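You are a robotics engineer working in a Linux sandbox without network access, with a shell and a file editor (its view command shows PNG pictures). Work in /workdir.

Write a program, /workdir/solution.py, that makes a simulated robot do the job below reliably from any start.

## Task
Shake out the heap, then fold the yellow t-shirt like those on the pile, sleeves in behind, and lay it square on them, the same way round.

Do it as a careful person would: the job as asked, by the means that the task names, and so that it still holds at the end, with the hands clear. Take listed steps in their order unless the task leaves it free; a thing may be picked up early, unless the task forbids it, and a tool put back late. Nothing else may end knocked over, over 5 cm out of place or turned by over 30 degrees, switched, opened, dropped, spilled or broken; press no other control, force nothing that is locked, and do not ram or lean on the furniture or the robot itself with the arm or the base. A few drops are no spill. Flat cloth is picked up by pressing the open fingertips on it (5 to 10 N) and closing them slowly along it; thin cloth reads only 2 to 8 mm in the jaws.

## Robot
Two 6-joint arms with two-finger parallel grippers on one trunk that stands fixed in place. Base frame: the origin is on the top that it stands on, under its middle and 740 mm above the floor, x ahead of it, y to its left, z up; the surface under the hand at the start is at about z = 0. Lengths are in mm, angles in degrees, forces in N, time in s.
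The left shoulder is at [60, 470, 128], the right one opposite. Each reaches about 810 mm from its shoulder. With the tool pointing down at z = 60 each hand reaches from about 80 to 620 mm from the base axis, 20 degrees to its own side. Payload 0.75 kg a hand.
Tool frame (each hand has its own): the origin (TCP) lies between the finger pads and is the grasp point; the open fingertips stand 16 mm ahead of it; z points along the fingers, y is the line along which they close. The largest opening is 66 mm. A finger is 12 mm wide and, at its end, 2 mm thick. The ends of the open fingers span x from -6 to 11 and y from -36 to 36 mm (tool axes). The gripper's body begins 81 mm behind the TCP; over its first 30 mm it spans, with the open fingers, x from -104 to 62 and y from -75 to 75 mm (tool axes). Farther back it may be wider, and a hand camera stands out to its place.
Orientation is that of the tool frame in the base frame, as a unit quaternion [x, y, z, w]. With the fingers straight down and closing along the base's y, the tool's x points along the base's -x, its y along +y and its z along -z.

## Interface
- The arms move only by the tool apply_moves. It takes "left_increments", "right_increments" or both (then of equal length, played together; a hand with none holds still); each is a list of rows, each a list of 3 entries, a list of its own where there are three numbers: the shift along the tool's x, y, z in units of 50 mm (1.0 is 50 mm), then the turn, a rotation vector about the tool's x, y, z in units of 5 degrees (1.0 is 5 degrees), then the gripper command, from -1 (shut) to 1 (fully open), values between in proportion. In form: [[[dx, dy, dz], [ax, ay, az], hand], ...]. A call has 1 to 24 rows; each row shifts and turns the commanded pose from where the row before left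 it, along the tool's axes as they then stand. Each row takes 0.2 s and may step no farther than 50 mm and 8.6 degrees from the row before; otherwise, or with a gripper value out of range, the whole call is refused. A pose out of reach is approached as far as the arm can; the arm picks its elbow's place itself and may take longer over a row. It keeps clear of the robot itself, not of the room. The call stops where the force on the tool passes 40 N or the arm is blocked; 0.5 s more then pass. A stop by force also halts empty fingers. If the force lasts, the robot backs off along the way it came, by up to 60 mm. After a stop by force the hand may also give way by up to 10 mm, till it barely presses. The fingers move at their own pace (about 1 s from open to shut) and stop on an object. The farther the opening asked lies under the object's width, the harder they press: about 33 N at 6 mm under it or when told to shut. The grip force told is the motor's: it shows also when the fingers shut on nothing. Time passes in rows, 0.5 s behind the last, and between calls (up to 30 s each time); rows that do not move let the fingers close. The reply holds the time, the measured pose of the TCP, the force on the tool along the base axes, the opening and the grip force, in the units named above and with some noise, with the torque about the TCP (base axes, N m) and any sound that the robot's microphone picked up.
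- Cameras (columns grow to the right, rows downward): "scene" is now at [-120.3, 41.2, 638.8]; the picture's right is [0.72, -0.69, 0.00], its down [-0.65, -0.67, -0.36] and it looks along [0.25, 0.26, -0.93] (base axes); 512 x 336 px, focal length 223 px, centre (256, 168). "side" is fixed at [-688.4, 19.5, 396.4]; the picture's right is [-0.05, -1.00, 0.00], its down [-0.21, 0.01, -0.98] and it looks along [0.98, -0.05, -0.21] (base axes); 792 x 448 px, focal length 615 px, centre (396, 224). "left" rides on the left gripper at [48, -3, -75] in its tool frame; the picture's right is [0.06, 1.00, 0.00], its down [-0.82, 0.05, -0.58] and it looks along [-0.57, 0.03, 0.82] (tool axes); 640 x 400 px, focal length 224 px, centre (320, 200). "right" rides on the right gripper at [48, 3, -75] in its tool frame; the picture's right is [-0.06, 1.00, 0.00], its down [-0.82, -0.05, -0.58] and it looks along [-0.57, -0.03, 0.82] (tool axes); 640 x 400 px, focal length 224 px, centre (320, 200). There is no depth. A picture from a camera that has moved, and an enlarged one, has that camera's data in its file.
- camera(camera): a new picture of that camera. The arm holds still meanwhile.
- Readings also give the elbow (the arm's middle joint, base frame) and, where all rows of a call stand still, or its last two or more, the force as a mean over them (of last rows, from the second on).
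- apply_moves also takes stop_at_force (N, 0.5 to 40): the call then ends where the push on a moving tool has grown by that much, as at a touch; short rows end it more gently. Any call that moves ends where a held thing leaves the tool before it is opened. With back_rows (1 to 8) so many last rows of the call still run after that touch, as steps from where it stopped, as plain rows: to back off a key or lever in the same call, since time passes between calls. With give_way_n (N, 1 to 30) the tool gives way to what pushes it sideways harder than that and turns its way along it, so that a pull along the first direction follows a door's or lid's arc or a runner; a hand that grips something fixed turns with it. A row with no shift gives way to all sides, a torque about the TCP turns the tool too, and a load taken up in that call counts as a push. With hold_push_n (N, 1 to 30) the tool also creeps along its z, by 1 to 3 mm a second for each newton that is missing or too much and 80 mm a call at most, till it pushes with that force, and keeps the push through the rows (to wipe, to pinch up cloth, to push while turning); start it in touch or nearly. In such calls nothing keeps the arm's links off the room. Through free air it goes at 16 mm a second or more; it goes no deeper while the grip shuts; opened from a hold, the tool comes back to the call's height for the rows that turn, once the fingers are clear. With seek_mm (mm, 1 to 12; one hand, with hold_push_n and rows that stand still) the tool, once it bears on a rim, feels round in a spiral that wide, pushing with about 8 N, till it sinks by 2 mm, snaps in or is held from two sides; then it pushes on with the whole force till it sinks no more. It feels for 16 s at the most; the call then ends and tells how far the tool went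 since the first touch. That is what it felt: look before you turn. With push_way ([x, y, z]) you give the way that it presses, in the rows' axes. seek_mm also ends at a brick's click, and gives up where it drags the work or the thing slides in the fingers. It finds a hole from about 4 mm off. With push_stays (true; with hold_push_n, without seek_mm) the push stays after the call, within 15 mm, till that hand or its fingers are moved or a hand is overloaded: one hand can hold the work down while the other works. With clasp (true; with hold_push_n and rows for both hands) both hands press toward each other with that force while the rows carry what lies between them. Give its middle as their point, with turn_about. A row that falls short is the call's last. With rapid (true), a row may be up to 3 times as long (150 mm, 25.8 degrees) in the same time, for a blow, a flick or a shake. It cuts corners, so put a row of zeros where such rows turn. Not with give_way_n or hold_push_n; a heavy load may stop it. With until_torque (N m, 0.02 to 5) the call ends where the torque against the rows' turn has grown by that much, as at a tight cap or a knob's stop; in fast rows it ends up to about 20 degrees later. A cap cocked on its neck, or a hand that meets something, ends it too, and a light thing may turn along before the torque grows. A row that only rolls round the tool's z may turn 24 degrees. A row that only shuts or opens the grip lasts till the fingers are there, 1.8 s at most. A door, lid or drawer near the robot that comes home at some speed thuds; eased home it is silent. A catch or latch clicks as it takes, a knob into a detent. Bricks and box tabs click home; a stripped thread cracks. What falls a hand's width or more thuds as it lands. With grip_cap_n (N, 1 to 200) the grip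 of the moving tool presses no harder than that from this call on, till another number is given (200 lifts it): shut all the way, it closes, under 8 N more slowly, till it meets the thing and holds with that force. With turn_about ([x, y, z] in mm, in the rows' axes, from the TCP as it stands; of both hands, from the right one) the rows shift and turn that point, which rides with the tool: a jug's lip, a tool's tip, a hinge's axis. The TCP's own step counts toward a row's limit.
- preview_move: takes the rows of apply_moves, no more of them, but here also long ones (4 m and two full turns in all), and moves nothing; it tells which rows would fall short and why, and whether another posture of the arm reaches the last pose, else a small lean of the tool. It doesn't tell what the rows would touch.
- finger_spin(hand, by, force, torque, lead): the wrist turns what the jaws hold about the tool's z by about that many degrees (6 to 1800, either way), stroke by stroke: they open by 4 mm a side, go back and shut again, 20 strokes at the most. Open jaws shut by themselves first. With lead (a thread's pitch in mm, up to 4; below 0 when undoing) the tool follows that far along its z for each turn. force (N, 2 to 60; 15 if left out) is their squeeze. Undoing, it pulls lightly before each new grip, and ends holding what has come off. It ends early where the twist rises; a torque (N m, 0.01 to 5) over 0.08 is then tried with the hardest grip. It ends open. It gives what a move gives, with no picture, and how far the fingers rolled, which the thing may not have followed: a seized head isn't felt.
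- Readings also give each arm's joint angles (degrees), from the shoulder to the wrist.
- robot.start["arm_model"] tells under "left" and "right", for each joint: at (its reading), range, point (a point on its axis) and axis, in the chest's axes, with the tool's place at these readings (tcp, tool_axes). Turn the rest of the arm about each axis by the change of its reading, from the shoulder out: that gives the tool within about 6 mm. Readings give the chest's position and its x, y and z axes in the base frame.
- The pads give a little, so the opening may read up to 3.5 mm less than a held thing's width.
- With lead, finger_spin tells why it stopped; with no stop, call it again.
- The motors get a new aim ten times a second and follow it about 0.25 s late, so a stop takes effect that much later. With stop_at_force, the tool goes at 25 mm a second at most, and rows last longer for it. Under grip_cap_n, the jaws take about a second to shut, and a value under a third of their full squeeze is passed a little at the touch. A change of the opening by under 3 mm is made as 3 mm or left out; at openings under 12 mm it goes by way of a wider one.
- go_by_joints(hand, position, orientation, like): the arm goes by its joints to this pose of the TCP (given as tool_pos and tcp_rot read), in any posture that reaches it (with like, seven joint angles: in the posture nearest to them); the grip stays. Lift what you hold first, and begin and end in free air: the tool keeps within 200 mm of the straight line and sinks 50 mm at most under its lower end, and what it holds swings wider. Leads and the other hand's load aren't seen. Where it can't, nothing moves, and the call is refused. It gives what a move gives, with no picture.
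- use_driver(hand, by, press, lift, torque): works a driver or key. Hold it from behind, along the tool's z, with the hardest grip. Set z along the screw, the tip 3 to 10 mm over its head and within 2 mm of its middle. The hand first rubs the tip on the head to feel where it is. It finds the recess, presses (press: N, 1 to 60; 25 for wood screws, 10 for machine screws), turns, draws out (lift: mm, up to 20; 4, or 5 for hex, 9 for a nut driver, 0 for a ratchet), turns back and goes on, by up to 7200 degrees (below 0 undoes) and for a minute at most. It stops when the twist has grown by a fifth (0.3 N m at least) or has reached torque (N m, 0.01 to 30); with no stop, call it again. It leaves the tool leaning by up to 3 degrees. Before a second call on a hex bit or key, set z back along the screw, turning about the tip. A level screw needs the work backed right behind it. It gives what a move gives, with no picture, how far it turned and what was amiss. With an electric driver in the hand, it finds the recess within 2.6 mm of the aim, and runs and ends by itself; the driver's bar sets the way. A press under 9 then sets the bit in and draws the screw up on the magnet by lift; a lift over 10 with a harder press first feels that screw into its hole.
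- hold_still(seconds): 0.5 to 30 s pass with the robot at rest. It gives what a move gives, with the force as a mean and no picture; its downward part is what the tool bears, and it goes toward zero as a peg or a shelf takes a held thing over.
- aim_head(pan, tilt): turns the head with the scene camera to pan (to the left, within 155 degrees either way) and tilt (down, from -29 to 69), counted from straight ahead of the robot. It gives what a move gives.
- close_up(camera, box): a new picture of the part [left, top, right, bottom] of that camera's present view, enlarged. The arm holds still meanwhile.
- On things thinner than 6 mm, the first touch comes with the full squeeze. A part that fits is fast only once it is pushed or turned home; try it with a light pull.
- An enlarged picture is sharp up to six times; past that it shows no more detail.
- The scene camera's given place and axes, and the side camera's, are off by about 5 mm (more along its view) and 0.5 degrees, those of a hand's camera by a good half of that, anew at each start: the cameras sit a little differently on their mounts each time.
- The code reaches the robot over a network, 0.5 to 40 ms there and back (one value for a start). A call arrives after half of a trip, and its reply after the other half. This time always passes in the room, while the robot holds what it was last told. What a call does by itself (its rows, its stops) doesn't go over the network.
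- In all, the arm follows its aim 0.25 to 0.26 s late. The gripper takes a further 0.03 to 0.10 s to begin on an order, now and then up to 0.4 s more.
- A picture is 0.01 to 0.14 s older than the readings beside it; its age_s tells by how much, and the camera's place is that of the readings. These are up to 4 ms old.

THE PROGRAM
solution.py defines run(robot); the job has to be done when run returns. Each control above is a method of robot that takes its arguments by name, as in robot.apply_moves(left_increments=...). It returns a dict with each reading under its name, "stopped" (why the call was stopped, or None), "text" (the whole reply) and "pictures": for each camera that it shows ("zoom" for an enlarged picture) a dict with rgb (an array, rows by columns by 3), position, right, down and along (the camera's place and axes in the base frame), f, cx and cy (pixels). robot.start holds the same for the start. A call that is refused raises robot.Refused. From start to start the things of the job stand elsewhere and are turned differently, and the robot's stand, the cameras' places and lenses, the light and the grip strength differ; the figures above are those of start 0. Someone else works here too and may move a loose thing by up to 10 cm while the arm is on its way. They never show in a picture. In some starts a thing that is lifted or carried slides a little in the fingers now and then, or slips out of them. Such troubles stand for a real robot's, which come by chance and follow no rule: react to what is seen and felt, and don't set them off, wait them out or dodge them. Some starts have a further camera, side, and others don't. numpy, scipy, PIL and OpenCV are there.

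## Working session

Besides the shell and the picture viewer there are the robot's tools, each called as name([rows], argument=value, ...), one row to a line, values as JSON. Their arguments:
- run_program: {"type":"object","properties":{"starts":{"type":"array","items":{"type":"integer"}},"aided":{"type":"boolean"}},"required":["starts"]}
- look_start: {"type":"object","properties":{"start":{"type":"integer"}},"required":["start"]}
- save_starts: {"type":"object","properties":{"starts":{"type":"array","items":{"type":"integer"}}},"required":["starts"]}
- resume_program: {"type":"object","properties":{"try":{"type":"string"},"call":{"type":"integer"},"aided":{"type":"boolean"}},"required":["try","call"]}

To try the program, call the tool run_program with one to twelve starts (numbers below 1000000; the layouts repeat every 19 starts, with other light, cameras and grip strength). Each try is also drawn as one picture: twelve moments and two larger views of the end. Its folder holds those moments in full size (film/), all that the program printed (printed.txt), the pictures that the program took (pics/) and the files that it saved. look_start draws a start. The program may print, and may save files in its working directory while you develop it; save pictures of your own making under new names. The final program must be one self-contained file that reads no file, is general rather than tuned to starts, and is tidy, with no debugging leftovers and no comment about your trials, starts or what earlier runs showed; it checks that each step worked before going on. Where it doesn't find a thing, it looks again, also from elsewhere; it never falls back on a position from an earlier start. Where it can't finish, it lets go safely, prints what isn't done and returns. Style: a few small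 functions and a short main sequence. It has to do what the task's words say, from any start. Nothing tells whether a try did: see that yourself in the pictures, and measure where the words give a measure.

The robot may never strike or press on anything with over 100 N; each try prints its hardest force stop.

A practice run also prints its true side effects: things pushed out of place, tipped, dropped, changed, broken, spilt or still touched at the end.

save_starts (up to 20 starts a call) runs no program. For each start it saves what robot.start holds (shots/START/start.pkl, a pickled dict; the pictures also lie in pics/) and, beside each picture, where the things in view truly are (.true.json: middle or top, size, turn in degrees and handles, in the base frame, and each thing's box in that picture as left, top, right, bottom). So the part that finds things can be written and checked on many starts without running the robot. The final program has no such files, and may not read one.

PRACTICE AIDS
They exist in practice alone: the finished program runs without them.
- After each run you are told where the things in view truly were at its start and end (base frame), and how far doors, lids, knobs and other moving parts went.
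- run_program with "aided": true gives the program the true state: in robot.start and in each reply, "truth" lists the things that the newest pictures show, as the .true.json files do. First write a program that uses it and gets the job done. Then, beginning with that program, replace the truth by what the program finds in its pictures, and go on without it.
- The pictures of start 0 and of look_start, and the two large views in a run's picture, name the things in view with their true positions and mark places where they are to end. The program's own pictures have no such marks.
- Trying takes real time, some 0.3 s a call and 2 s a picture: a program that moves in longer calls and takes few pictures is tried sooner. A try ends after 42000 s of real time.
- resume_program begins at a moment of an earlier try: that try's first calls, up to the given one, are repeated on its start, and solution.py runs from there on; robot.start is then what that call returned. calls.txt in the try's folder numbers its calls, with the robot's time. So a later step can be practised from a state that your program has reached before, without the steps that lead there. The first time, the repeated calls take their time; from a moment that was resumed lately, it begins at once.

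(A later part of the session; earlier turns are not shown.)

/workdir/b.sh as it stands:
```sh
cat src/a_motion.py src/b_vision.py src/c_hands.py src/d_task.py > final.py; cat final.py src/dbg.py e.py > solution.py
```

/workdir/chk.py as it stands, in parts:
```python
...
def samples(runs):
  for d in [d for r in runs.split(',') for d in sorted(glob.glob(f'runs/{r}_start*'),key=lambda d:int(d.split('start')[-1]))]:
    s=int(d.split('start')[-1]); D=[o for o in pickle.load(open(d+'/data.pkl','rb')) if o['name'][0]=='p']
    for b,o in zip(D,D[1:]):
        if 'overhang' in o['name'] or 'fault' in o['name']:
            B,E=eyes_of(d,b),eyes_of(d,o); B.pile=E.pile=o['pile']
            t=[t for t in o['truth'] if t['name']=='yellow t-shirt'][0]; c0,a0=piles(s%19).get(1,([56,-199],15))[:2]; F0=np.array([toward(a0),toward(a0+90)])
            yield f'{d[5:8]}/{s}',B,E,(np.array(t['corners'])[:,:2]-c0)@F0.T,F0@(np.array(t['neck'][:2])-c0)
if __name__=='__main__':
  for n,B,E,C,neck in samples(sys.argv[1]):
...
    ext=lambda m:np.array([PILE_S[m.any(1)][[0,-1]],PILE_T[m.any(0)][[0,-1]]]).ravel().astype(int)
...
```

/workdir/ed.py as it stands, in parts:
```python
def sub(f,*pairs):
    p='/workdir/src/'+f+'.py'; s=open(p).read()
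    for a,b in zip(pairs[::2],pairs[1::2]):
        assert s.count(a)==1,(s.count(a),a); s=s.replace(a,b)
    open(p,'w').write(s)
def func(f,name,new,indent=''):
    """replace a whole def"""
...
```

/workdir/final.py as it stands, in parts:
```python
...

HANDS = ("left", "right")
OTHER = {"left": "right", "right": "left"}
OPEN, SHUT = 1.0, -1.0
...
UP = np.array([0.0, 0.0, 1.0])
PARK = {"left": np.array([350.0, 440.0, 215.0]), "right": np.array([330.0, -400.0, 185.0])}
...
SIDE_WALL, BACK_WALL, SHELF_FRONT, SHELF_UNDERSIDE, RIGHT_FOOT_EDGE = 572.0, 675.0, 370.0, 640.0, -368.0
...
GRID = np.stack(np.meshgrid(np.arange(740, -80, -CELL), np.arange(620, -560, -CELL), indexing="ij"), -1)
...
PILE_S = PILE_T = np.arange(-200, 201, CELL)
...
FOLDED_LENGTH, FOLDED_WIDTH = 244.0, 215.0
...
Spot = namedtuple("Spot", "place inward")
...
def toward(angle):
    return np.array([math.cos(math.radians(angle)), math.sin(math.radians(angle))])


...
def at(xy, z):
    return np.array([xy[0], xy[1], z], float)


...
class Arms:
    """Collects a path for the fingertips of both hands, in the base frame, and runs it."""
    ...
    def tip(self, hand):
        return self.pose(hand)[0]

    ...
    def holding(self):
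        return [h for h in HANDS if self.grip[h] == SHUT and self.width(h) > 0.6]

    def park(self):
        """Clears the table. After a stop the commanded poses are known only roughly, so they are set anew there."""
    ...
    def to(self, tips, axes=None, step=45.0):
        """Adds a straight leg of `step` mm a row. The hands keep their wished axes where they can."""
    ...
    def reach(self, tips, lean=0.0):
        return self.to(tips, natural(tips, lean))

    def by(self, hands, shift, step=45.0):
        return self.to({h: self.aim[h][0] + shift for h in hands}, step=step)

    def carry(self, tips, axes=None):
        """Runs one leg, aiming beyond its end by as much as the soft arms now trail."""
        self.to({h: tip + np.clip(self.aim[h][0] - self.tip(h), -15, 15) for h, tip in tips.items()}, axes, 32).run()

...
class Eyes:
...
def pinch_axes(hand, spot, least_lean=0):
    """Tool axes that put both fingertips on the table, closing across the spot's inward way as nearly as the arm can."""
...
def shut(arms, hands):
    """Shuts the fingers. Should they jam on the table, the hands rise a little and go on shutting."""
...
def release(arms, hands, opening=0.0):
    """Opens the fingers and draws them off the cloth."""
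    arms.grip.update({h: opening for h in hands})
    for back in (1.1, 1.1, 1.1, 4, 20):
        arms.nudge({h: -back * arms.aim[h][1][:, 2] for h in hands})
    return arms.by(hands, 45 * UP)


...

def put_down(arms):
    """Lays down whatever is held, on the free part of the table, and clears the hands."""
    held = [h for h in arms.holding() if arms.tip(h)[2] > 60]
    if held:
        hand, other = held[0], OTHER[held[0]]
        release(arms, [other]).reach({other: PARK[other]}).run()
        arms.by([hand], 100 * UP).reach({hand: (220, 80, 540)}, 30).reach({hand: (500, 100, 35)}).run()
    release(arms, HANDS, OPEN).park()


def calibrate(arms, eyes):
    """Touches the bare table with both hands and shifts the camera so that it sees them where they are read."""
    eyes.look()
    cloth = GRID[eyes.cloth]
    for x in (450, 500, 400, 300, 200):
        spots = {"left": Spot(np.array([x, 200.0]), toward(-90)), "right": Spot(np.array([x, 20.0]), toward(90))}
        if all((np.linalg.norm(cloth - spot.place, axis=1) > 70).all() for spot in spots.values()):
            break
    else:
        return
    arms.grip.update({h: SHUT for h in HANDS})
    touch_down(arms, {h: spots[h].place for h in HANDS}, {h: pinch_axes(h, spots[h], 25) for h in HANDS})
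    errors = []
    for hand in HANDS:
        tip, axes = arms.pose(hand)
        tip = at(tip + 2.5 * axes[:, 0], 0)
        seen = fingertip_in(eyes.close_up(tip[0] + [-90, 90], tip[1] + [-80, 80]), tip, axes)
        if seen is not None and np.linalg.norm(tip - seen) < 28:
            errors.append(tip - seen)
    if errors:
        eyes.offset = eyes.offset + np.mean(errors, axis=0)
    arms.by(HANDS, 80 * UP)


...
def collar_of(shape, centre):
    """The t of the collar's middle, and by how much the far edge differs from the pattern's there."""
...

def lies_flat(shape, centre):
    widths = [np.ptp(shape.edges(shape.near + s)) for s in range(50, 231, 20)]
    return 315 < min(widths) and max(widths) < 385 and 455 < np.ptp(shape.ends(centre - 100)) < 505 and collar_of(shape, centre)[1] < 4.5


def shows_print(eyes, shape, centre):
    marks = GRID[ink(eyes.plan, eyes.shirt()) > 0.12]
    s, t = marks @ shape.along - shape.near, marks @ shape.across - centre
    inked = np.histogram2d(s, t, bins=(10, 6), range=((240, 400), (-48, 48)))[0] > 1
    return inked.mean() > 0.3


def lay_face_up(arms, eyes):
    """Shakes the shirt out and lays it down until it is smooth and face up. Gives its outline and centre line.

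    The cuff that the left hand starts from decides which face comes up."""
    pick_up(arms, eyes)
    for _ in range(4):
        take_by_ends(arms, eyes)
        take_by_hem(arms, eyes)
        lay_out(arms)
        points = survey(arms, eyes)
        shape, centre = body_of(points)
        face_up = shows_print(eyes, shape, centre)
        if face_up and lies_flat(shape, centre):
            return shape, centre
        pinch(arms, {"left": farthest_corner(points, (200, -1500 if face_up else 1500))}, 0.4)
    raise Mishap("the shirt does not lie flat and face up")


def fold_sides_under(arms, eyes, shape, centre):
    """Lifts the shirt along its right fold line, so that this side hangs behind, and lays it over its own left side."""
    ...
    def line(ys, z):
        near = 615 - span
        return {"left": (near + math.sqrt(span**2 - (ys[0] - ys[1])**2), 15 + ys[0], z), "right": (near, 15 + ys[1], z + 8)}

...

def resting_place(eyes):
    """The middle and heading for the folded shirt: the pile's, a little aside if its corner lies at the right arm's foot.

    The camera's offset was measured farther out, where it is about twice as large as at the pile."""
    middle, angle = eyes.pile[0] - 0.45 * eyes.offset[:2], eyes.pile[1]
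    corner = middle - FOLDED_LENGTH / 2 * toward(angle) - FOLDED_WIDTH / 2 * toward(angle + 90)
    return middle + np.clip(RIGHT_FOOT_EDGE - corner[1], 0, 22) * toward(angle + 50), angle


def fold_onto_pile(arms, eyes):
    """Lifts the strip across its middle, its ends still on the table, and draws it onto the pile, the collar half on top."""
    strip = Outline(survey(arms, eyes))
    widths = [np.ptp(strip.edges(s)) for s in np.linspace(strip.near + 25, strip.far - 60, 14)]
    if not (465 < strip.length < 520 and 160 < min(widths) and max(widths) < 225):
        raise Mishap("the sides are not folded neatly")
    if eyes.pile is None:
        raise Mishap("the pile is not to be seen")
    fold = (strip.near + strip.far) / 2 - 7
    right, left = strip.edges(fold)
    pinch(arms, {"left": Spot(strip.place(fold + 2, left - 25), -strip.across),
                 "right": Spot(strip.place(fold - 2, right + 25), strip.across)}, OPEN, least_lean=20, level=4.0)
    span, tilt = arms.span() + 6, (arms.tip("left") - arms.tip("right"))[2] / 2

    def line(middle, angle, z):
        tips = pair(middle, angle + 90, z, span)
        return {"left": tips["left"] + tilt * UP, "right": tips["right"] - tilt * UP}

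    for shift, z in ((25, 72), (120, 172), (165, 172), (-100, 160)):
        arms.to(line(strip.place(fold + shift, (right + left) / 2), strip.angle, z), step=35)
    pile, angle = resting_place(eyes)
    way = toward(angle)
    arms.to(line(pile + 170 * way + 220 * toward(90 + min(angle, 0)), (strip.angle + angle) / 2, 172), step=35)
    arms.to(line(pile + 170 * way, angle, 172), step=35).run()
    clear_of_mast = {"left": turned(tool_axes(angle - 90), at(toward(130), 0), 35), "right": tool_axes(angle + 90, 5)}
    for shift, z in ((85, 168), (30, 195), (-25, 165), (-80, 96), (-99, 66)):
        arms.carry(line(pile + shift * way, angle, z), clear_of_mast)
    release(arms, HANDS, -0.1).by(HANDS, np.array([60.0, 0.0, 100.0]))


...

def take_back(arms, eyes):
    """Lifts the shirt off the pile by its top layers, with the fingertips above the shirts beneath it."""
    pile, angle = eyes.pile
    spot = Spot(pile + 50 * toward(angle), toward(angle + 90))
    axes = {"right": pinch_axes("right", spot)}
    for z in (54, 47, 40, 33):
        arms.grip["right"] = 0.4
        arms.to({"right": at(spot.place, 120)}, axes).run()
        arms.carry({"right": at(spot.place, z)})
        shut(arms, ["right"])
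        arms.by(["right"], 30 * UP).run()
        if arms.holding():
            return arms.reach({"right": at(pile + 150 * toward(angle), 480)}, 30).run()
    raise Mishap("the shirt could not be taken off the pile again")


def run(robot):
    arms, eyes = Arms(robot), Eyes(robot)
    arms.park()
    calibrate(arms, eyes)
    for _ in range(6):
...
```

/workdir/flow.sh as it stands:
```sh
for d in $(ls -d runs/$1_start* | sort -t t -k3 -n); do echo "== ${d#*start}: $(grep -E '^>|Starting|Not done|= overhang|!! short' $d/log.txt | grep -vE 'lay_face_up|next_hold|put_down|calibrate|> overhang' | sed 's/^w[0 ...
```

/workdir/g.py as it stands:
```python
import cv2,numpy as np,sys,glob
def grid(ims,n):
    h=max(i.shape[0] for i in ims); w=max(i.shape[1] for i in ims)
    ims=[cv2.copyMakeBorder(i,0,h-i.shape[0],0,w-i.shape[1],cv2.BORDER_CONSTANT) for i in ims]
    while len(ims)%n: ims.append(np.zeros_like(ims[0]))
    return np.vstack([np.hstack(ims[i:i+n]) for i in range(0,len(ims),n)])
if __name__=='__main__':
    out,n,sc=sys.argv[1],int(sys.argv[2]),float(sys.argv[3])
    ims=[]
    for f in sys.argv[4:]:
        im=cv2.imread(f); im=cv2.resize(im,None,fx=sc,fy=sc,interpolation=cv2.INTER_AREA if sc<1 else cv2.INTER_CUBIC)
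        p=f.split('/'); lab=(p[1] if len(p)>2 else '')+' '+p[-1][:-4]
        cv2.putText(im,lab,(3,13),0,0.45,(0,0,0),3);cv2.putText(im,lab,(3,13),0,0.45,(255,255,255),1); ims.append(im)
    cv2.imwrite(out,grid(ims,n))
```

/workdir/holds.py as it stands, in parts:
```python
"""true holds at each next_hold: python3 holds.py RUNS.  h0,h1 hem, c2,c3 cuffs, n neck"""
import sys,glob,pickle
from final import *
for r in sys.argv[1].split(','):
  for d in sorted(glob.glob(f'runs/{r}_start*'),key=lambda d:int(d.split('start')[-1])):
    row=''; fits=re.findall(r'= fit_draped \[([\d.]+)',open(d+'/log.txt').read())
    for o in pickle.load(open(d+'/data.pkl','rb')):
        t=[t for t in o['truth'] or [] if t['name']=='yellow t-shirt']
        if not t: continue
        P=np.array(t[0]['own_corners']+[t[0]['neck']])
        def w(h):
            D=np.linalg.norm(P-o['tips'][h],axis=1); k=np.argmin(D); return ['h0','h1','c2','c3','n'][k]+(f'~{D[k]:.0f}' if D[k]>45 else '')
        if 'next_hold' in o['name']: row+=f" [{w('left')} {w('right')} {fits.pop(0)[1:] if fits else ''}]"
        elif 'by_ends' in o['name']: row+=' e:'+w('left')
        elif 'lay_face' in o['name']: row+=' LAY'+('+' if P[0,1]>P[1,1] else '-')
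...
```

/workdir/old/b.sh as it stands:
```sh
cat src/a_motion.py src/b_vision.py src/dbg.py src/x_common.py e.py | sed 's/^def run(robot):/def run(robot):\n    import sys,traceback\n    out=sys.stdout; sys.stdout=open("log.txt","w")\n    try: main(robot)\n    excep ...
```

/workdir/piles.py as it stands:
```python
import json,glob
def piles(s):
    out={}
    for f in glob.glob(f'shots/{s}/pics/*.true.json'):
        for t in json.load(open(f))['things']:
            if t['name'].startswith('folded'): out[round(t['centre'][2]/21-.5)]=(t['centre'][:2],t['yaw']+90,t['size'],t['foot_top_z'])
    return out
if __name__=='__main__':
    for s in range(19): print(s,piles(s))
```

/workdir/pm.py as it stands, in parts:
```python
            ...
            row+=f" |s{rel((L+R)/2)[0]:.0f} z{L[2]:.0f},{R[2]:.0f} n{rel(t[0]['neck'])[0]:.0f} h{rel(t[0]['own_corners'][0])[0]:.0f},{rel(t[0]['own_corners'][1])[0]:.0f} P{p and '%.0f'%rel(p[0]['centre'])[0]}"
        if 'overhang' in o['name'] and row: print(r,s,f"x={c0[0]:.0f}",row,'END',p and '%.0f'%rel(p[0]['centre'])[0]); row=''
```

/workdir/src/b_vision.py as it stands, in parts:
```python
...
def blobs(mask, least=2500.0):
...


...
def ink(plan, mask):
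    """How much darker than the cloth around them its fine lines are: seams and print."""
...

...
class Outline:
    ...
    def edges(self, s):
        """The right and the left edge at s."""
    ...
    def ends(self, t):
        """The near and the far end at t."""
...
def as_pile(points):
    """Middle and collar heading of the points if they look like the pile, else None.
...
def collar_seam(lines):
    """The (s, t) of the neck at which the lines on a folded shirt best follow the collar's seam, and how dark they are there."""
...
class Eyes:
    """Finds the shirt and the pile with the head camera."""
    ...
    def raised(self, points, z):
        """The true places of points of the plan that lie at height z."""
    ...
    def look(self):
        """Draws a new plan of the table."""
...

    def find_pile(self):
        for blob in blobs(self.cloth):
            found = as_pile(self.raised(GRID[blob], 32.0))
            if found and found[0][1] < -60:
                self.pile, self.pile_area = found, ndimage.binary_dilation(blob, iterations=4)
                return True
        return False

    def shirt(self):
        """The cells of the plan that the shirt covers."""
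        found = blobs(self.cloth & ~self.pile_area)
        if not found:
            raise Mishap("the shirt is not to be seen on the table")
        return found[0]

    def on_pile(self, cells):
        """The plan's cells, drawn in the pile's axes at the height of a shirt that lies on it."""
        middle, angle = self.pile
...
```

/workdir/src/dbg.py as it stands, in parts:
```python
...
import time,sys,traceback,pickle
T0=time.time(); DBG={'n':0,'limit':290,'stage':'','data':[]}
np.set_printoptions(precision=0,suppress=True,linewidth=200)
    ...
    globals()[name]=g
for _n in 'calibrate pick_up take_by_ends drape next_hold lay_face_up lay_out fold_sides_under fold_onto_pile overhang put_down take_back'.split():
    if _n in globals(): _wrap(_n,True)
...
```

```bash
cd /workdir && python3 - <<'EOF'
s=open('chk.py').read(); i=s.index("if __name__")
open('chk.py','w').write(s[:i]+'''if __name__=='__main__':
  for n,B,E,C,neck in samples(sys.argv[1]):
    a=blobs(E.on_pile(E.cloth)>.5)[0]
    ext=lambda m:np.array([PILE_S[m.any(1)][[0,-1]],PILE_T[m.any(0)][[0,-1]]]).ravel().astype(int)
    k,q=collar_seam(E.on_pile(ink(E.plan,E.cloth))); kb,qb=collar_seam(B.on_pile(ink(B.plan,B.cloth)))
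    print(n,ext(a),'| true',int(C[:,0].min()),int(C[:,1].min()),int(C[:,1].max()),'| neck',neck.astype(int),k,'%.3f'%q,'err',(k-neck).astype(int),'pile',kb,'%.3f'%qb)
''')
EOF
python3 chk.py 021,026,027
```

```text
021/0 [-128  134 -116  124] | true -108 -120 113 | neck [143  -1] [140  -8] 0.024 err [-3 -6] pile [98 14] 0.041
021/3 [-142  114 -128  116] | true -136 -127 116 | neck [106 -25] [112 -26] 0.038 err [5 0] pile [98 12] 0.043
021/4 [-164  112 -140  122] | true -114 -148 99 | neck [120 -24] [130 -24] 0.032 err [9 0] pile [96 10] 0.044
021/7 [-138  128 -128  110] | true -131 -132 100 | neck [122 -16] [128 -24] 0.033 err [ 5 -7] pile [96 10] 0.034
021/8 [-142  114 -124  134] | true -122 -111 127 | neck [110  -1] [118  -2] 0.037 err [7 0] pile [100  20] 0.043
021/11 [-140  122 -118  122] | true -130 -125 104 | neck [124  -3] [108 -10] 0.032 err [-16  -6] pile [102  16] 0.044
021/17 [-126  140 -118  126] | true -111 -115 109 | neck [140  -1] [136  -2] 0.025 err [-4  0] pile [102  20] 0.035
021/18 [-134  134 -124  130] | true -115 -126 129 | neck [127  -9] [148 -12] 0.028 err [20 -2] pile [98 12] 0.047
026/6 [-130  124 -114  128] | true -113 -109 102 | neck [124   0] [134  -2] 0.035 err [ 9 -2] pile [96 12] 0.042
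026/10 [-138  122 -106  128] | true -127 -100 119 | neck [114  14] [114   6] 0.038 err [ 0 -8] pile [94 14] 0.041
026/10 [-132  126 -108  122] | true -118 -96 117 | neck [117  20] [122  14] 0.032 err [ 4 -6] pile [94 14] 0.041
026/12 [-142  124 -116  134] | true -134 -110 128 | neck [114  17] [116  20] 0.038 err [1 2] pile [100  16] 0.041
026/13 [-140  118 -126  124] | true -133 -118 119 | neck [111 -17] [122 -18] 0.037 err [10  0] pile [102  16] 0.051
026/14 [-158  116 -112  124] | true -127 -115 112 | neck [107   0] [110  -2] 0.042 err [ 3 -1] pile [96 14] 0.048
026/15 [-130  124 -114  132] | true -114 -117 118 | neck [120 -11] [124 -14] 0.031 err [ 3 -2] pile [96 12] 0.034
026/16 [-142  122 -130  122] | true -133 -120 93 | neck [113 -18] [114 -22] 0.040 err [ 0 -3] pile [98 12] 0.045
026/21 [-138  112 -120  134] | true -122 -116 129 | neck [103 -19] [118 -14] 0.030 err [14  5] pile [96 10] 0.040
026/21 [-142  120 -120  130] | true -129 -122 130 | neck [110 -11] [120 -16] 0.029 err [ 9 -4] pile [96 10] 0.042
026/26 [-150  118 -126  110] | true -140 -126 103 | neck [111   2] [118   0] 0.039 err [ 6 -2] pile [96 10] 0.049
026/28 [-138  122 -118  128] | true -131 -115 114 | neck [114 -23] [ 96 -30] 0.039 err [-18  -6] pile [96 14] 0.043
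026/36 [-134  122 -120  130] | true -127 -111 91 | neck [109   5] [128  -6] 0.042 err [ 18 -11] pile [106  22] 0.039
026/36 [-136  126 -122  128] | true -126 -102 93 | neck [119   1] [124 -10] 0.033 err [  4 -11] pile [104  20] 0.039
027/19 [-144  122 -112  118] | true -126 -98 110 | neck [116   9] [124   8] 0.039 err [ 7 -1] pile [98 14] 0.035
027/19 [-128  126 -120  128] | true -121 -113 127 | neck [105  14] [126  14] 0.037 err [20  0] pile [100  16] 0.031
027/30 [-140  122 -120  130] | true -125 -118 102 | neck [116  -8] [120  -8] 0.044 err [3 0] pile [102  16] 0.046
027/31 [-144  124 -114  130] | true -129 -112 126 | neck [115   6] [120  10] 0.036 err [4 3] pile [102  16] 0.027
027/32 [-128  130 -108  120] | true -112 -95 120 | neck [117   4] [116  -2] 0.030 err [-1 -6] pile [98 12] 0.037
027/33 [-130  142 -106  134] | true -118 -107 129 | neck [138 -11] [134 -16] 0.022 err [-4 -4] pile [96 12] 0.032
027/34 [-156  122 -118  120] | true -115 -114 100 | neck [111  11] [124   8] 0.039 err [12 -3] pile [100  18] 0.051
027/37 [-136  122 -120  112] | true -129 -112 87 | neck [109  -2] [120  -4] 0.044 err [10 -1] pile [98 12] 0.051
027/40 [-188  104 -110  122] | true -118 -104 116 | neck [105  15] [116  10] 0.024 err [10 -5] pile [96 10] 0.044
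027/55 [-124  148  -98  140] | true -108 -85 122 | neck [133  20] [138  20] 0.043 err [4 0] pile [104  22] 0.045
```

```bash
cd /workdir && cat > /tmp/p6.py <<'EOF'
from ed import *
func('d_task','lies_flat','''
def lies_flat(shape, centre):
    widths = [np.ptp(shape.edges(shape.near + s)) for s in range(50, 231, 20)]
    collar, misfit = collar_of(shape, centre)
    return (322 < min(widths) and max(widths) < 385 and 455 < np.ptp(shape.ends(centre - 100)) < 505
            and abs(collar - centre) < 17 and misfit < 3.5)
''')
func('d_task','shows_print','''
def print_offset(eyes, shape, centre):
    """How far the chest print lies off the centre line; None if it does not show."""
    marks = GRID[ink(eyes.plan, eyes.shirt()) > 0.12]
    s, t = marks @ shape.along - shape.near, marks @ shape.across - centre
    inked = np.histogram2d(s, t, bins=(10, 6), range=((240, 400), (-48, 48)))[0] > 1
    if inked.mean() < 0.3:
        return None
    return abs(np.percentile(t[(s > 235) & (s < 400) & (abs(t) < 75)], [15, 85]).mean())
''')
sub('d_task','''        face_up = shows_print(eyes, shape, centre)
        if face_up and lies_flat(shape, centre):
''','''        offset = print_offset(eyes, shape, centre)
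        face_up = offset is not None
        if face_up and offset < 15 and lies_flat(shape, centre):
''','((85, 168), (30, 195), (-25, 165), (-80, 96), (-99, 66))','((100, 130), (30, 108), (-68, 96), (-97, 66))',
'arms.to(line(pile + 170 * way, angle, 172), step=35).run()','arms.to(line(pile + 170 * way - 15 * toward(angle + 90), angle, 168), step=35).run()',
'    pile, angle = resting_place(eyes)\n','    pile, angle = eyes.pile_for_arms()\n')
func('d_task','resting_place','')
func('b_vision','find_pile','''
    def find_pile(self):
        """Notes the middle and heading for the folded shirt: the pile's, a little aside if it lies at the right arm's foot."""
        for blob in blobs(self.cloth):
            found = as_pile(self.raised(GRID[blob], 32.0))
            if found and found[0][1] < -60:
                middle, angle = found
                corner = middle - FOLDED_LENGTH / 2 * toward(angle) - FOLDED_WIDTH / 2 * toward(angle + 90)
                self.pile = middle + np.clip(RIGHT_FOOT_EDGE - corner[1], 0, 22) * toward(angle + 42), angle
                self.pile_area = ndimage.binary_dilation(blob, iterations=4)
                return True
        return False

    def pile_for_arms(self):
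        """The same for the arms to aim at: the offset was measured farther out, where it is about twice as large."""
        return self.pile[0] - 0.45 * self.offset[:2], self.pile[1]
''','    ')
func('d_task','overhang','''
def fault_on_pile(arms, eyes):
    """What is amiss with the shirt as it lies on the pile, or None."""
    arms.park()
    eyes.look()
    if len(blobs(eyes.cloth)) != 1:
        return "the shirt did not stay on the pile"
    cloth = eyes.on_pile(blobs(eyes.cloth)[0]) > 0.5
    (near, far), (right, left) = PILE_S[cloth.any(1)][[0, -1]], PILE_T[cloth.any(0)][[0, -1]]
    # The flanks that face the camera add to the outline.
    if max(-near - 15, far) > FOLDED_LENGTH / 2 + 24 or max(-right, left - 8) > FOLDED_WIDTH / 2 + 24:
        return "the shirt stands out beyond the pile's edges"
    neck, clearness = collar_seam(eyes.on_pile(ink(eyes.plan, eyes.cloth)))
    if clearness < 0.016 or abs(neck[1] + 2) > 23:
        return "the collar does not show in the middle"
    return None
''')
func('d_task','take_back','''
def take_back(arms, eyes):
    """If the shirt is on the pile, lifts it off by its top layers, with the fingertips above the shirts beneath it."""
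    eyes.look()
    if eyes.pile is None or len(blobs(eyes.cloth)) != 1:
        return
    pile, angle = eyes.pile_for_arms()
    spot = Spot(pile + 50 * toward(angle), toward(angle + 90))
    axes = {"right": pinch_axes("right", spot)}
    for z in (54, 47, 40, 33):
        arms.grip["right"] = 0.4
        arms.to({"right": at(spot.place, 120)}, axes).run()
        arms.carry({"right": at(spot.place, z)})
        shut(arms, ["right"])
        arms.by(["right"], 30 * UP).run()
        if arms.holding():
            arms.reach({"right": at(pile + 150 * toward(angle), 480)}, 30).run()
            break
    put_down(arms)
''')
func('c_hands','put_down','''
def put_down(arms):
    """Lays down whatever is held, on the free part of the table, and clears the hands."""
    for careful in (True, True, False):
        try:
            held = [h for h in arms.holding() if arms.tip(h)[2] > 60]
            if held and careful:
                hand, other = held[0], OTHER[held[0]]
                release(arms, [other]).reach({other: PARK[other]}).run()
                arms.by([hand], 100 * UP).reach({hand: (220, 80, 540)}, 30).reach({hand: (500, 100, 35)}).run()
            return release(arms, HANDS, OPEN).park()
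        except (Mishap, arms.robot.Refused):
            continue
''')
func('d_task','run','''
def run(robot):
    arms, eyes = Arms(robot), Eyes(robot)
    folded = False
    for attempt in range(ATTEMPTS):
        try:
            if attempt == 0:
                calibrate(arms, eyes)
            if folded:
                take_back(arms, eyes)
            folded = False
            fold_sides_under(arms, eyes, *lay_face_up(arms, eyes))
            folded = True
            fold_onto_pile(arms, eyes)
            fault = fault_on_pile(arms, eyes)
        except (Mishap, robot.Refused) as mishap:
            fault = str(mishap)
            put_down(arms)
        if fault is None or arms.reply["time"] > TIME_FOR_ATTEMPTS:
            break
        print(f"This attempt failed: {fault}.")
    print("The shirt lies folded on the pile." if fault is None else f"Not done, it is not neatly folded on the pile: {fault}.")
''')
sub('d_task','''where they are read."""
    eyes.look()''','''where they are read."""
    arms.park()
    eyes.look()''')
sub('a_motion','HANDS = (','ATTEMPTS, TIME_FOR_ATTEMPTS = 7, 750.0\nHANDS = (')
sub('dbg','fold_onto_pile overhang','fold_onto_pile fault_on_pile','shows_print','print_offset collar_seam',"'limit':290","'limit':300")
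EOF
PYTHONPATH=. python3 /tmp/p6.py; sed -i "s/'overhang' in o\['name'\]/('overhang' in o['name'] or 'fault' in o['name'])/" ev.py pm.py tr.py; sed -i "s/Starting|Not done|= overhang/This attempt|Not done|lies folded|= collar_seam/; s/> overhang/> fault/; s/\.\*Starting\/Starting/.*\\\\(This\\\\|>\\\\)\/\\\\1/; s/Starting over:/This attempt failed:/" flow.sh; sed -i "s/'^>|/'^>|[0-9] > |/" flow.sh; sh b.sh; python3 mock2.py 17; grep -E '^>|!!|This att|Error|Not done|lies folded|collar_seam' /tmp/mk/log.txt | cut -c1-70 | tr '\n' ' ' | cut -c1-1500; echo; sh flow.sh 027 | head -2
```

```text
me']>DBG['limit']: raise TimeUp()
                                        ^^^^^^^^^^^^^^
sol.TimeUp

> calibrate t= 0 > lay_face_up t= 5.0 > pick_up t= 5.0 > take_by_ends t= 13.5 > drape t= 43.7 > next_hold t= 51.9 > lay_out t= 57.7   !! jump left [460. 291. 517.] [-23. -23.  93. -14.  23.  14.] [-26.    !! jump left [595. 290. 515.] [-24.  -5.  78.  29.  18. -26.] [-19.  > take_by_ends t= 78.3 > drape t= 92.7 > next_hold t= 100.9 > lay_out t= 106.7   !! jump left [460. 291. 517.] [-23. -23.  93. -14.  23.  14.] [-26.    !! jump left [595. 290. 515.] [-24.  -5.  78.  29.  18. -26.] [-19.  > fold_sides_under t= 121.9 > fault_on_pile t= 163.0   = collar_seam [(80,-50) 0.00] This attempt failed: the collar does not show in the middle. > take_back t= 169.0 > put_down t= 178.1 > lay_face_up t= 189.8 > pick_up t= 189.8 > take_by_ends t= 195.7 > drape t= 210.1 > next_hold t= 218.3 > lay_out t= 224.1   !! jump left [460. 291. 517.] [-23. -23.  93. -14.  23.  14.] [-26.    !! jump left [595. 290. 515.] [-24.  -5.  78.  29.  18. -26.] [-19.  > fold_sides_under t= 239.3 > fault_on_pile t= 280.4   = collar_seam [(80,-50) 0.00] This attempt failed: the collar does not show in the middle. > take_back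 t= 286.4 > put_down t= 295.5 

== 19: pick_up@8 ends@17 drape@49 U@80 X@94 overhang@118 take_back@124 pick_up@147 ends@153 drape@185 ends@203 drape@218 drape@233 U@265 X@279 overhang@303 
== 24: pick_up@8 ends@17 drape@68 ends@85 drape@102 ends@120 drape@135 ends@152 drape@167 drape@183 drape@200 swap@237 drape@254 ends@276 drape@291 drape@306 
```

run_program(starts=[38,39,41,42,45,47,52,53,59,56,93,50], aided=true)

```text
start 38: the program ran to its end; ended at 123 s after 115 calls; force stops 0; side effects: none; picture: runs/033_start38/film.png
truly, at the start (base frame, mm): yellow t-shirt middle [129.0, 162.0, 36.0], its own corners (two of the hem, then the upper outer ends) [[56.0, 166.0, 3.0], [141.0, 183.0, 20.0], [145.0, 61.0, 1.0], [75.0, 239.0, 1.0]], the middle of its top edge [221.0, 114.0, 3.0], 17% lying open; folded yellow t-shirt middle [76.0, -247.0, 31.0], turned -95.0 degrees; folded yellow t-shirt middle [85.0, -249.0, 10.0], turned -97.0 degrees
truly, at the end (base frame, mm): yellow t-shirt middle [84.0, -243.0, 51.0], its own corners (two of the hem, then the upper outer ends) [[180.0, -193.0, 45.0], [186.0, -297.0, 28.0], [126.0, -219.0, 54.0], [165.0, -271.0, 46.0]], the middle of its top edge [201.0, -261.0, 20.0], 29% lying open; folded yellow t-shirt middle [76.0, -247.0, 10.0], turned -98.0 degrees; folded yellow t-shirt middle [47.0, -240.0, 31.0], turned -99.0 degrees

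start 39: the program ran to its end; ended at 139 s after 126 calls; force stops 0; side effects: none; picture: runs/033_start39/film.png
truly, at the start (base frame, mm): yellow t-shirt middle [79.0, 212.0, 36.0], its own corners (two of the hem, then the upper outer ends) [[6.0, 216.0, 3.0], [91.0, 233.0, 20.0], [95.0, 111.0, 1.0], [25.0, 289.0, 1.0]], the middle of its top edge [171.0, 164.0, 3.0], 17% lying open; folded yellow t-shirt middle [97.0, -203.0, 31.0], turned -73.0 degrees; folded yellow t-shirt middle [106.0, -190.0, 10.0], turned -76.0 degrees
truly, at the end (base frame, mm): yellow t-shirt middle [81.0, -206.0, 52.0], its own corners (two of the hem, then the upper outer ends) [[153.0, -127.0, 44.0], [194.0, -232.0, 50.0], [143.0, -197.0, 57.0], [149.0, -210.0, 46.0]], the middle of its top edge [207.0, -164.0, 43.0], 32% lying open; folded yellow t-shirt middle [96.0, -203.0, 31.0], turned -73.0 degrees; folded yellow t-shirt middle [106.0, -190.0, 10.0], turned -76.0 degrees
truly, parts that move: brown card box right front ear turns from 90 (shut) to 0 (open) degrees: -0 at the start, -0 to -0 on the way, -0 at the end; brown card box front wall turns from 90 (shut) to 0 (open) degrees: -0 at the start, -0 to -0 on the way, -0 at the end; brown card box wall top turns from 90 (shut) to 0 (open) degrees: -0 at the start, -0 to -0 on the way, -0 at the end; brown card box inner wall turns from 90 (shut) to 0 (open) degrees: 0 at the start, 0 to 0 on the way, 0 at the end

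start 41: the program ran to its end; ended at 122 s after 115 calls; force stops 0; side effects: none; picture: runs/033_start41/film.png
truly, at the start (base frame, mm): yellow t-shirt middle [129.0, 162.0, 36.0], its own corners (two of the hem, then the upper outer ends) [[56.0, 166.0, 3.0], [141.0, 183.0, 20.0], [145.0, 61.0, 1.0], [75.0, 239.0, 1.0]], the middle of its top edge [221.0, 114.0, 3.0], 17% lying open; folded yellow t-shirt middle [105.0, -199.0, 31.0], turned -101.0 degrees; folded yellow t-shirt middle [114.0, -203.0, 10.0], turned -103.0 degrees
truly, at the end (base frame, mm): yellow t-shirt middle [93.0, -202.0, 52.0], its own corners (two of the hem, then the upper outer ends) [[205.0, -143.0, 45.0], [191.0, -261.0, 52.0], [144.0, -162.0, 57.0], [128.0, -275.0, 51.0]], the middle of its top edge [217.0, -245.0, 42.0], 30% lying open; folded yellow t-shirt middle [105.0, -199.0, 31.0], turned -101.0 degrees; folded yellow t-shirt middle [114.0, -203.0, 10.0], turned -103.0 degrees

start 42: the program ran to its end; ended at 128 s after 117 calls; force stops 0; side effects: none; picture: runs/033_start42/film.png
truly, at the start (base frame, mm): yellow t-shirt middle [121.0, 148.0, 36.0], its own corners (two of the hem, then the upper outer ends) [[194.0, 144.0, 3.0], [109.0, 127.0, 20.0], [105.0, 249.0, 1.0], [175.0, 71.0, 1.0]], the middle of its top edge [29.0, 196.0, 3.0], 17% lying open; folded yellow t-shirt middle [161.0, -214.0, 31.0], turned -104.0 degrees; folded yellow t-shirt middle [171.0, -216.0, 10.0], turned -107.0 degrees
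truly, at the end (base frame, mm): yellow t-shirt middle [156.0, -226.0, 51.0], its own corners (two of the hem, then the upper outer ends) [[270.0, -187.0, 46.0], [243.0, -304.0, 43.0], [224.0, -212.0, 51.0], [180.0, -290.0, 51.0]], the middle of its top edge [273.0, -259.0, 24.0], 30% lying open; folded yellow t-shirt middle [140.0, -208.0, 31.0], turned -105.0 degrees; folded yellow t-shirt middle [158.0, -213.0, 10.0], turned -106.0 degrees

start 45: the program ran to its end; ended at 302 s after 242 calls; force stops 0; side effects: class tee is still touched; picture: runs/033_start45/film.png
truly, at the start (base frame, mm): yellow t-shirt middle [121.0, 148.0, 36.0], its own corners (two of the hem, then the upper outer ends) [[194.0, 144.0, 3.0], [109.0, 127.0, 20.0], [105.0, 249.0, 1.0], [175.0, 71.0, 1.0]], the middle of its top edge [29.0, 196.0, 3.0], 17% lying open; folded yellow t-shirt middle [134.0, -231.0, 31.0], turned -116.0 degrees; folded yellow t-shirt middle [144.0, -226.0, 10.0], turned -118.0 degrees
truly, at the end (base frame, mm): yellow t-shirt middle [472.0, 169.0, 7.0], its own corners (two of the hem, then the upper outer ends) [[253.0, 302.0, 2.0], [244.0, -23.0, 1.0], [592.0, -84.0, 23.0], [569.0, 341.0, 26.0]], the middle of its top edge [511.0, 191.0, 7.0], 71% lying open; folded yellow t-shirt middle [136.0, -221.0, 10.0], turned -119.0 degrees; folded yellow t-shirt middle [108.0, -212.0, 31.0], turned -121.0 degrees; layer board middle [365.0, -230.0, -316.0], turned -90.0 degrees; brow layer middle [273.0, -289.0, -303.0], turned -90.0 degrees
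G['limit']: raise TimeUp()
                                        ^^^^^^^^^^^^^^
<run_path>.TimeUp

start 47: the program ran to its end; ended at 302 s after 207 calls; force stops 0; side effects: class tee is still touched; picture: runs/033_start47/film.png
truly, at the start (base frame, mm): yellow t-shirt middle [121.0, 148.0, 36.0], its own corners (two of the hem, then the upper outer ends) [[194.0, 144.0, 3.0], [109.0, 127.0, 20.0], [105.0, 249.0, 1.0], [175.0, 71.0, 1.0]], the middle of its top edge [29.0, 196.0, 3.0], 17% lying open; folded yellow t-shirt middle [183.0, -229.0, 31.0], turned -95.0 degrees; folded yellow t-shirt middle [192.0, -230.0, 10.0], turned -97.0 degrees
truly, at the end (base frame, mm): yellow t-shirt middle [417.0, 110.0, 10.0], its own corners (two of the hem, then the upper outer ends) [[167.0, 130.0, 2.0], [170.0, 80.0, 3.0], [534.0, 162.0, 14.0], [489.0, 42.0, 1.0]], the middle of its top edge [640.0, 106.0, 2.0], 50% lying open; folded yellow t-shirt middle [192.0, -230.0, 10.0], turned -97.0 degrees; folded yellow t-shirt middle [183.0, -229.0, 31.0], turned -95.0 degrees
G['limit']: raise TimeUp()
                                        ^^^^^^^^^^^^^^
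<run_path>.TimeUp

start 52: the program ran to its end; ended at 301 s after 246 calls; force stops 0; side effects: class tee is still touched; picture: runs/033_start52/film.png
truly, at the start (base frame, mm): yellow t-shirt middle [121.0, 148.0, 36.0], its own corners (two of the hem, then the upper outer ends) [[194.0, 144.0, 3.0], [109.0, 127.0, 20.0], [105.0, 249.0, 1.0], [175.0, 71.0, 1.0]], the middle of its top edge [29.0, 196.0, 3.0], 17% lying open; folded yellow t-shirt middle [208.0, -207.0, 31.0], turned -90.0 degrees; folded yellow t-shirt middle [217.0, -204.0, 10.0], turned -92.0 degrees
truly, at the end (base frame, mm): yellow t-shirt middle [506.0, 144.0, 7.0], its own corners (two of the hem, then the upper outer ends) [[608.0, -95.0, 11.0], [361.0, 61.0, 9.0], [539.0, 416.0, 13.0], [330.0, 27.0, 10.0]], the middle of its top edge [439.0, 292.0, 2.0], 55% lying open; folded yellow t-shirt middle [209.0, -204.0, 10.0], turned -94.0 degrees; folded yellow t-shirt middle [176.0, -198.0, 31.0], turned -100.0 degrees; layer board middle [365.0, -230.0, -316.0], turned -90.0 degrees
G['limit']: raise TimeUp()
                                        ^^^^^^^^^^^^^^
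<run_path>.TimeUp

start 53: the program ran to its end; ended at 122 s after 114 calls; force stops 0; side effects: none; picture: runs/033_start53/film.png
truly, at the start (base frame, mm): yellow t-shirt middle [121.0, 148.0, 36.0], its own corners (two of the hem, then the upper outer ends) [[194.0, 144.0, 3.0], [109.0, 127.0, 20.0], [105.0, 249.0, 1.0], [175.0, 71.0, 1.0]], the middle of its top edge [29.0, 196.0, 3.0], 17% lying open; folded yellow t-shirt middle [201.0, -215.0, 31.0], turned -91.0 degrees; folded yellow t-shirt middle [210.0, -213.0, 10.0], turned -94.0 degrees
truly, at the end (base frame, mm): yellow t-shirt middle [204.0, -209.0, 52.0], its own corners (two of the hem, then the upper outer ends) [[302.0, -151.0, 49.0], [325.0, -247.0, 48.0], [235.0, -156.0, 56.0], [255.0, -265.0, 51.0]], the middle of its top edge [331.0, -221.0, 43.0], 30% lying open; folded yellow t-shirt middle [201.0, -215.0, 31.0], turned -91.0 degrees; folded yellow t-shirt middle [210.0, -213.0, 10.0], turned -94.0 degrees

start 59: the program ran to its end; ended at 123 s after 116 calls; force stops 0; side effects: none; picture: runs/033_start59/film.png
truly, at the start (base frame, mm): yellow t-shirt middle [129.0, 162.0, 36.0], its own corners (two of the hem, then the upper outer ends) [[56.0, 166.0, 3.0], [141.0, 183.0, 20.0], [145.0, 61.0, 1.0], [75.0, 239.0, 1.0]], the middle of its top edge [221.0, 114.0, 3.0], 17% lying open; folded yellow t-shirt middle [236.0, -209.0, 31.0], turned -103.0 degrees; folded yellow t-shirt middle [246.0, -212.0, 10.0], turned -105.0 degrees
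truly, at the end (base frame, mm): yellow t-shirt middle [230.0, -209.0, 53.0], its own corners (two of the hem, then the upper outer ends) [[345.0, -191.0, 50.0], [323.0, -294.0, 51.0], [285.0, -175.0, 54.0], [280.0, -265.0, 48.0]], the middle of its top edge [349.0, -242.0, 41.0], 29% lying open; folded yellow t-shirt middle [227.0, -207.0, 31.0], turned -104.0 degrees; folded yellow t-shirt middle [245.0, -211.0, 10.0], turned -105.0 degrees

start 56: the program ran to its end; ended at 128 s after 122 calls; force stops 0; side effects: none; picture: runs/033_start56/film.png
truly, at the start (base frame, mm): yellow t-shirt middle [121.0, 148.0, 36.0], its own corners (two of the hem, then the upper outer ends) [[194.0, 144.0, 3.0], [109.0, 127.0, 20.0], [105.0, 249.0, 1.0], [175.0, 71.0, 1.0]], the middle of its top edge [29.0, 196.0, 3.0], 17% lying open; folded yellow t-shirt middle [248.0, -218.0, 31.0], turned -100.0 degrees; folded yellow t-shirt middle [258.0, -222.0, 10.0], turned -103.0 degrees
truly, at the end (base frame, mm): yellow t-shirt middle [248.0, -217.0, 57.0], its own corners (two of the hem, then the upper outer ends) [[345.0, -201.0, 46.0], [330.0, -239.0, 45.0], [314.0, -176.0, 55.0], [290.0, -289.0, 51.0]], the middle of its top edge [379.0, -226.0, 29.0], 27% lying open; folded yellow t-shirt middle [237.0, -215.0, 31.0], turned -101.0 degrees; folded yellow t-shirt middle [255.0, -221.0, 10.0], turned -103.0 degrees

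start 93: the program ran to its end; ended at 301 s after 214 calls; force stops 1, the hardest at 48 N; side effects: none; picture: runs/033_start93/film.png
truly, at the start (base frame, mm): yellow t-shirt middle [129.0, 112.0, 36.0], its own corners (two of the hem, then the upper outer ends) [[56.0, 116.0, 3.0], [141.0, 133.0, 20.0], [145.0, 11.0, 1.0], [75.0, 189.0, 1.0]], the middle of its top edge [221.0, 64.0, 3.0], 17% lying open; folded yellow t-shirt middle [188.0, -246.0, 31.0], turned -62.0 degrees; folded yellow t-shirt middle [188.0, -244.0, 10.0], turned -62.0 degrees
truly, at the end (base frame, mm): yellow t-shirt middle [343.0, 126.0, 6.0], its own corners (two of the hem, then the upper outer ends) [[75.0, 277.0, 2.0], [118.0, -62.0, 11.0], [443.0, -41.0, 1.0], [418.0, 335.0, 1.0]], the middle of its top edge [566.0, 137.0, 2.0], 90% lying open; folded yellow t-shirt middle [188.0, -246.0, 31.0], turned -62.0 degrees; folded yellow t-shirt middle [188.0, -244.0, 10.0], turned -62.0 degrees
G['limit']: raise TimeUp()
                                        ^^^^^^^^^^^^^^
<run_path>.TimeUp

start 50: the program ran to its end; ended at 124 s after 117 calls; force stops 0; side effects: none; picture: runs/033_start50/film.png
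truly, at the start (base frame, mm): yellow t-shirt middle [121.0, 148.0, 36.0], its own corners (two of the hem, then the upper outer ends) [[194.0, 144.0, 3.0], [109.0, 127.0, 20.0], [105.0, 249.0, 1.0], [175.0, 71.0, 1.0]], the middle of its top edge [29.0, 196.0, 3.0], 17% lying open; folded yellow t-shirt middle [99.0, -213.0, 31.0], turned -74.0 degrees; folded yellow t-shirt middle [109.0, -200.0, 10.0], turned -76.0 degrees
truly, at the end (base frame, mm): yellow t-shirt middle [90.0, -206.0, 52.0], its own corners (two of the hem, then the upper outer ends) [[163.0, -116.0, 51.0], [236.0, -239.0, 48.0], [99.0, -164.0, 57.0], [159.0, -216.0, 47.0]], the middle of its top edge [212.0, -176.0, 43.0], 30% lying open; folded yellow t-shirt middle [98.0, -213.0, 31.0], turned -74.0 degrees; folded yellow t-shirt middle [109.0, -200.0, 10.0], turned -76.0 degrees
truly, parts that move: brown card box right side turns from 90 (shut) to 0 (open) degrees: 0 at the start, 0 to 0 on the way, 0 at the end; brown card box right front ear turns from 90 (shut) to 0 (open) degrees: -0 at the start, -0 to -0 on the way, -0 at the end; brown card box front wall turns from 90 (shut) to 0 (open) degrees: -0 at the start, -0 to -0 on the way, -0 at the end; brown card box wall top turns from 90 (shut) to 0 (open) degrees: -0 at the start, -0 to -0 on the way, -0 at the end; brown card box inner wall turns from 90 (shut) to 0 (open) degrees: 0 at the start, 0 to 0 on the way, 0 at the end; brown card box left front ear turns from 90 (shut) to 0 (open) degrees: -0 at the start, -0 to -0 on the way, -0 at the end
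```

```bash
cd /workdir && sh flow.sh 033 | cut -c1-420; python3 ev.py 033
```

```text
== 38: pick_up@8 ends@17 drape@48 LAY@64 U@80 X@93   = collar_seam [(132,0) 0.04] The shirt lies folded on the pile. 
== 39: pick_up@9 ends@19 drape@51 drape@65 LAY@81 U@97 X@110   = collar_seam [(112,6) 0.04] The shirt lies folded on the pile. 
== 41: pick_up@7 ends@16 drape@48 LAY@63 U@79 X@93   = collar_seam [(122,-22) 0.05] The shirt lies folded on the pile. 
== 42: pick_up@8 ends@17 drape@52 LAY@68 U@84 X@98   = collar_seam [(134,-14) 0.04] The shirt lies folded on the pile. 
== 45: pick_up@7 ends@16 drape@47 LAY@63 U@78 X@92 !! the shirt stands out beyond the pile's edges. take_back@120 pick_up@141 ends@147 drape@177 ends@194 drape@208 drape@223 LAY@238 ends@258 drape@273 drape@288 
== 47: pick_up@8 ends@17 drape@50 drape@65 LAY@81 !! the shirt slipped out of the fingers. pick_up@103 ends@111 drape@126 LAY@142 ends@164 drape@182 drape@197 LAY@213 ends@235 drape@253 LAY@270 U@286 X@301 
== 50: pick_up@8 ends@18 drape@49 LAY@65 U@81 X@94   = collar_seam [(116,4) 0.04] The shirt lies folded on the pile. 
== 52: pick_up@7 ends@16 drape@47 ends@67 drape@81 drape@97 LAY@113 U@130 X@152 !! the shirt stands out beyond the pile's edges. take_back@180 pick_up@201 ends@207 drape@238 ends@256 drape@288 
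== 53: pick_up@8 ends@17 drape@48 LAY@64 U@80 X@93   = collar_seam [(132,-10) 0.04] The shirt lies folded on the pile. 
== 56: pick_up@8 ends@17 drape@48 LAY@63 U@79 X@100   = collar_seam [(118,14) 0.04] The shirt lies folded on the pile. 
== 59: pick_up@8 ends@17 drape@49 LAY@64 U@80 X@94   = collar_seam [(122,-6) 0.04] The shirt lies folded on the pile. 
== 93: pick_up@9 ends@18 drape@49 LAY@65 ends@87 drape@101 drape@117   !! short n: row 4 (row 4: joint 5 at its end (1 is at the shoulder);   !! short n: row 1 (row 1: joint 5 at its end (1 is at the shoulder);   !! short n: row 1 (row 1: joint 5 at its end (1 is at the shoulder);   !! short n: row 1 (row 1: joint 5 at its end (1 is at the shoulder);   !! short n: row 1 (row 1: joint 5 at its end (1 is at the shoulde
033 38 seen [ 3. -4.] moved (array([-29.,   4.]), -4.0) NR,FR,FL,NL [ -92. -102.] [ 120. -100.] [106. 129.] [-111.   84.] neck [126.  -3.] 20.0 hem [99. 63.] [114. -40.] top 76.0 ctr [8. 5.]
033 39 seen [-1.  3.] moved (array([-1.,  0.]), 0.0) NR,FR,FL,NL [-130. -106.] [  78. -128.] [ 95. 125.] [-133.   97.] neck [117.   5.] 43.0 hem [76. 56.] [ 84. -56.] top 75.0 ctr [-16.   2.]
033 41 seen [ 2. -5.] moved (array([0., 0.]), 0.0) NR,FR,FL,NL [-119.  -99.] [ 105. -115.] [ 75. 123.] [-114.   93.] neck [119. -24.] 42.0 hem [87. 74.] [ 96. -44.] top 75.0 ctr [-11.  -5.]
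033 42 seen [-4. -6.] moved (array([-22.,   1.]), -1.0) NR,FR,FL,NL [-116. -104.] [ 109. -132.] [120.  85.] [-112.   93.] neck [120. -17.] 24.0 hem [99. 53.] [101. -67.] top 72.0 ctr [ -2. -13.]
033 45 seen [  1. -12.] moved (array([-32.,   6.]), -5.0) NR,FR,FL,NL [-131.  -91.] [  94. -128.] [109. 101.] [-109.   89.] neck [110.   0.] 31.0 hem [104.  34.] [ 85. -83.] top 73.0 ctr [ -7. -10.]
033 50 seen [ 2. -1.] moved (array([-1.,  0.]), 0.0) NR,FR,FL,NL [-101. -101.] [123. -88.] [ 94. 127.] [-121.   97.] neck [119.   4.] 43.0 hem [88. 76.] [125. -63.] top 78.0 ctr [-7.  9.]
033 52 seen [-2. -2.] moved (array([-32.,   9.]), -10.0) NR,FR,FL,NL [-127.  -97.] [ 106. -108.] [101. 104.] [-111.  100.] neck [109.   2.] 30.0 hem [97. 45.] [ 72. -89.] top 75.0 ctr [-12.  -7.]
033 53 seen [3. 4.] moved (array([0., 0.]), 0.0) NR,FR,FL,NL [-96. -96.] [123. -98.] [120.  98.] [-108.   97.] neck [130.  -4.] 43.0 hem [100.  66.] [125. -30.] top 75.0 ctr [3. 6.]
033 56 seen [-9. -8.] moved (array([-11.,   1.]), -1.0) NR,FR,FL,NL [-104. -106.] [114. -96.] [106. 107.] [-112.   76.] neck [130.  15.] 29.0 hem [93. 34.] [84. -6.] top 89.0 ctr [-0.  1.]
033 59 seen [ 3. -3.] moved (array([-9., -0.]), -1.0) NR,FR,FL,NL [-113.  -94.] [ 105. -107.] [ 99. 114.] [-117.   96.] neck [118.  -7.] 41.0 hem [102.  42.] [104. -63.] top 78.0 ctr [-6. -1.]
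```

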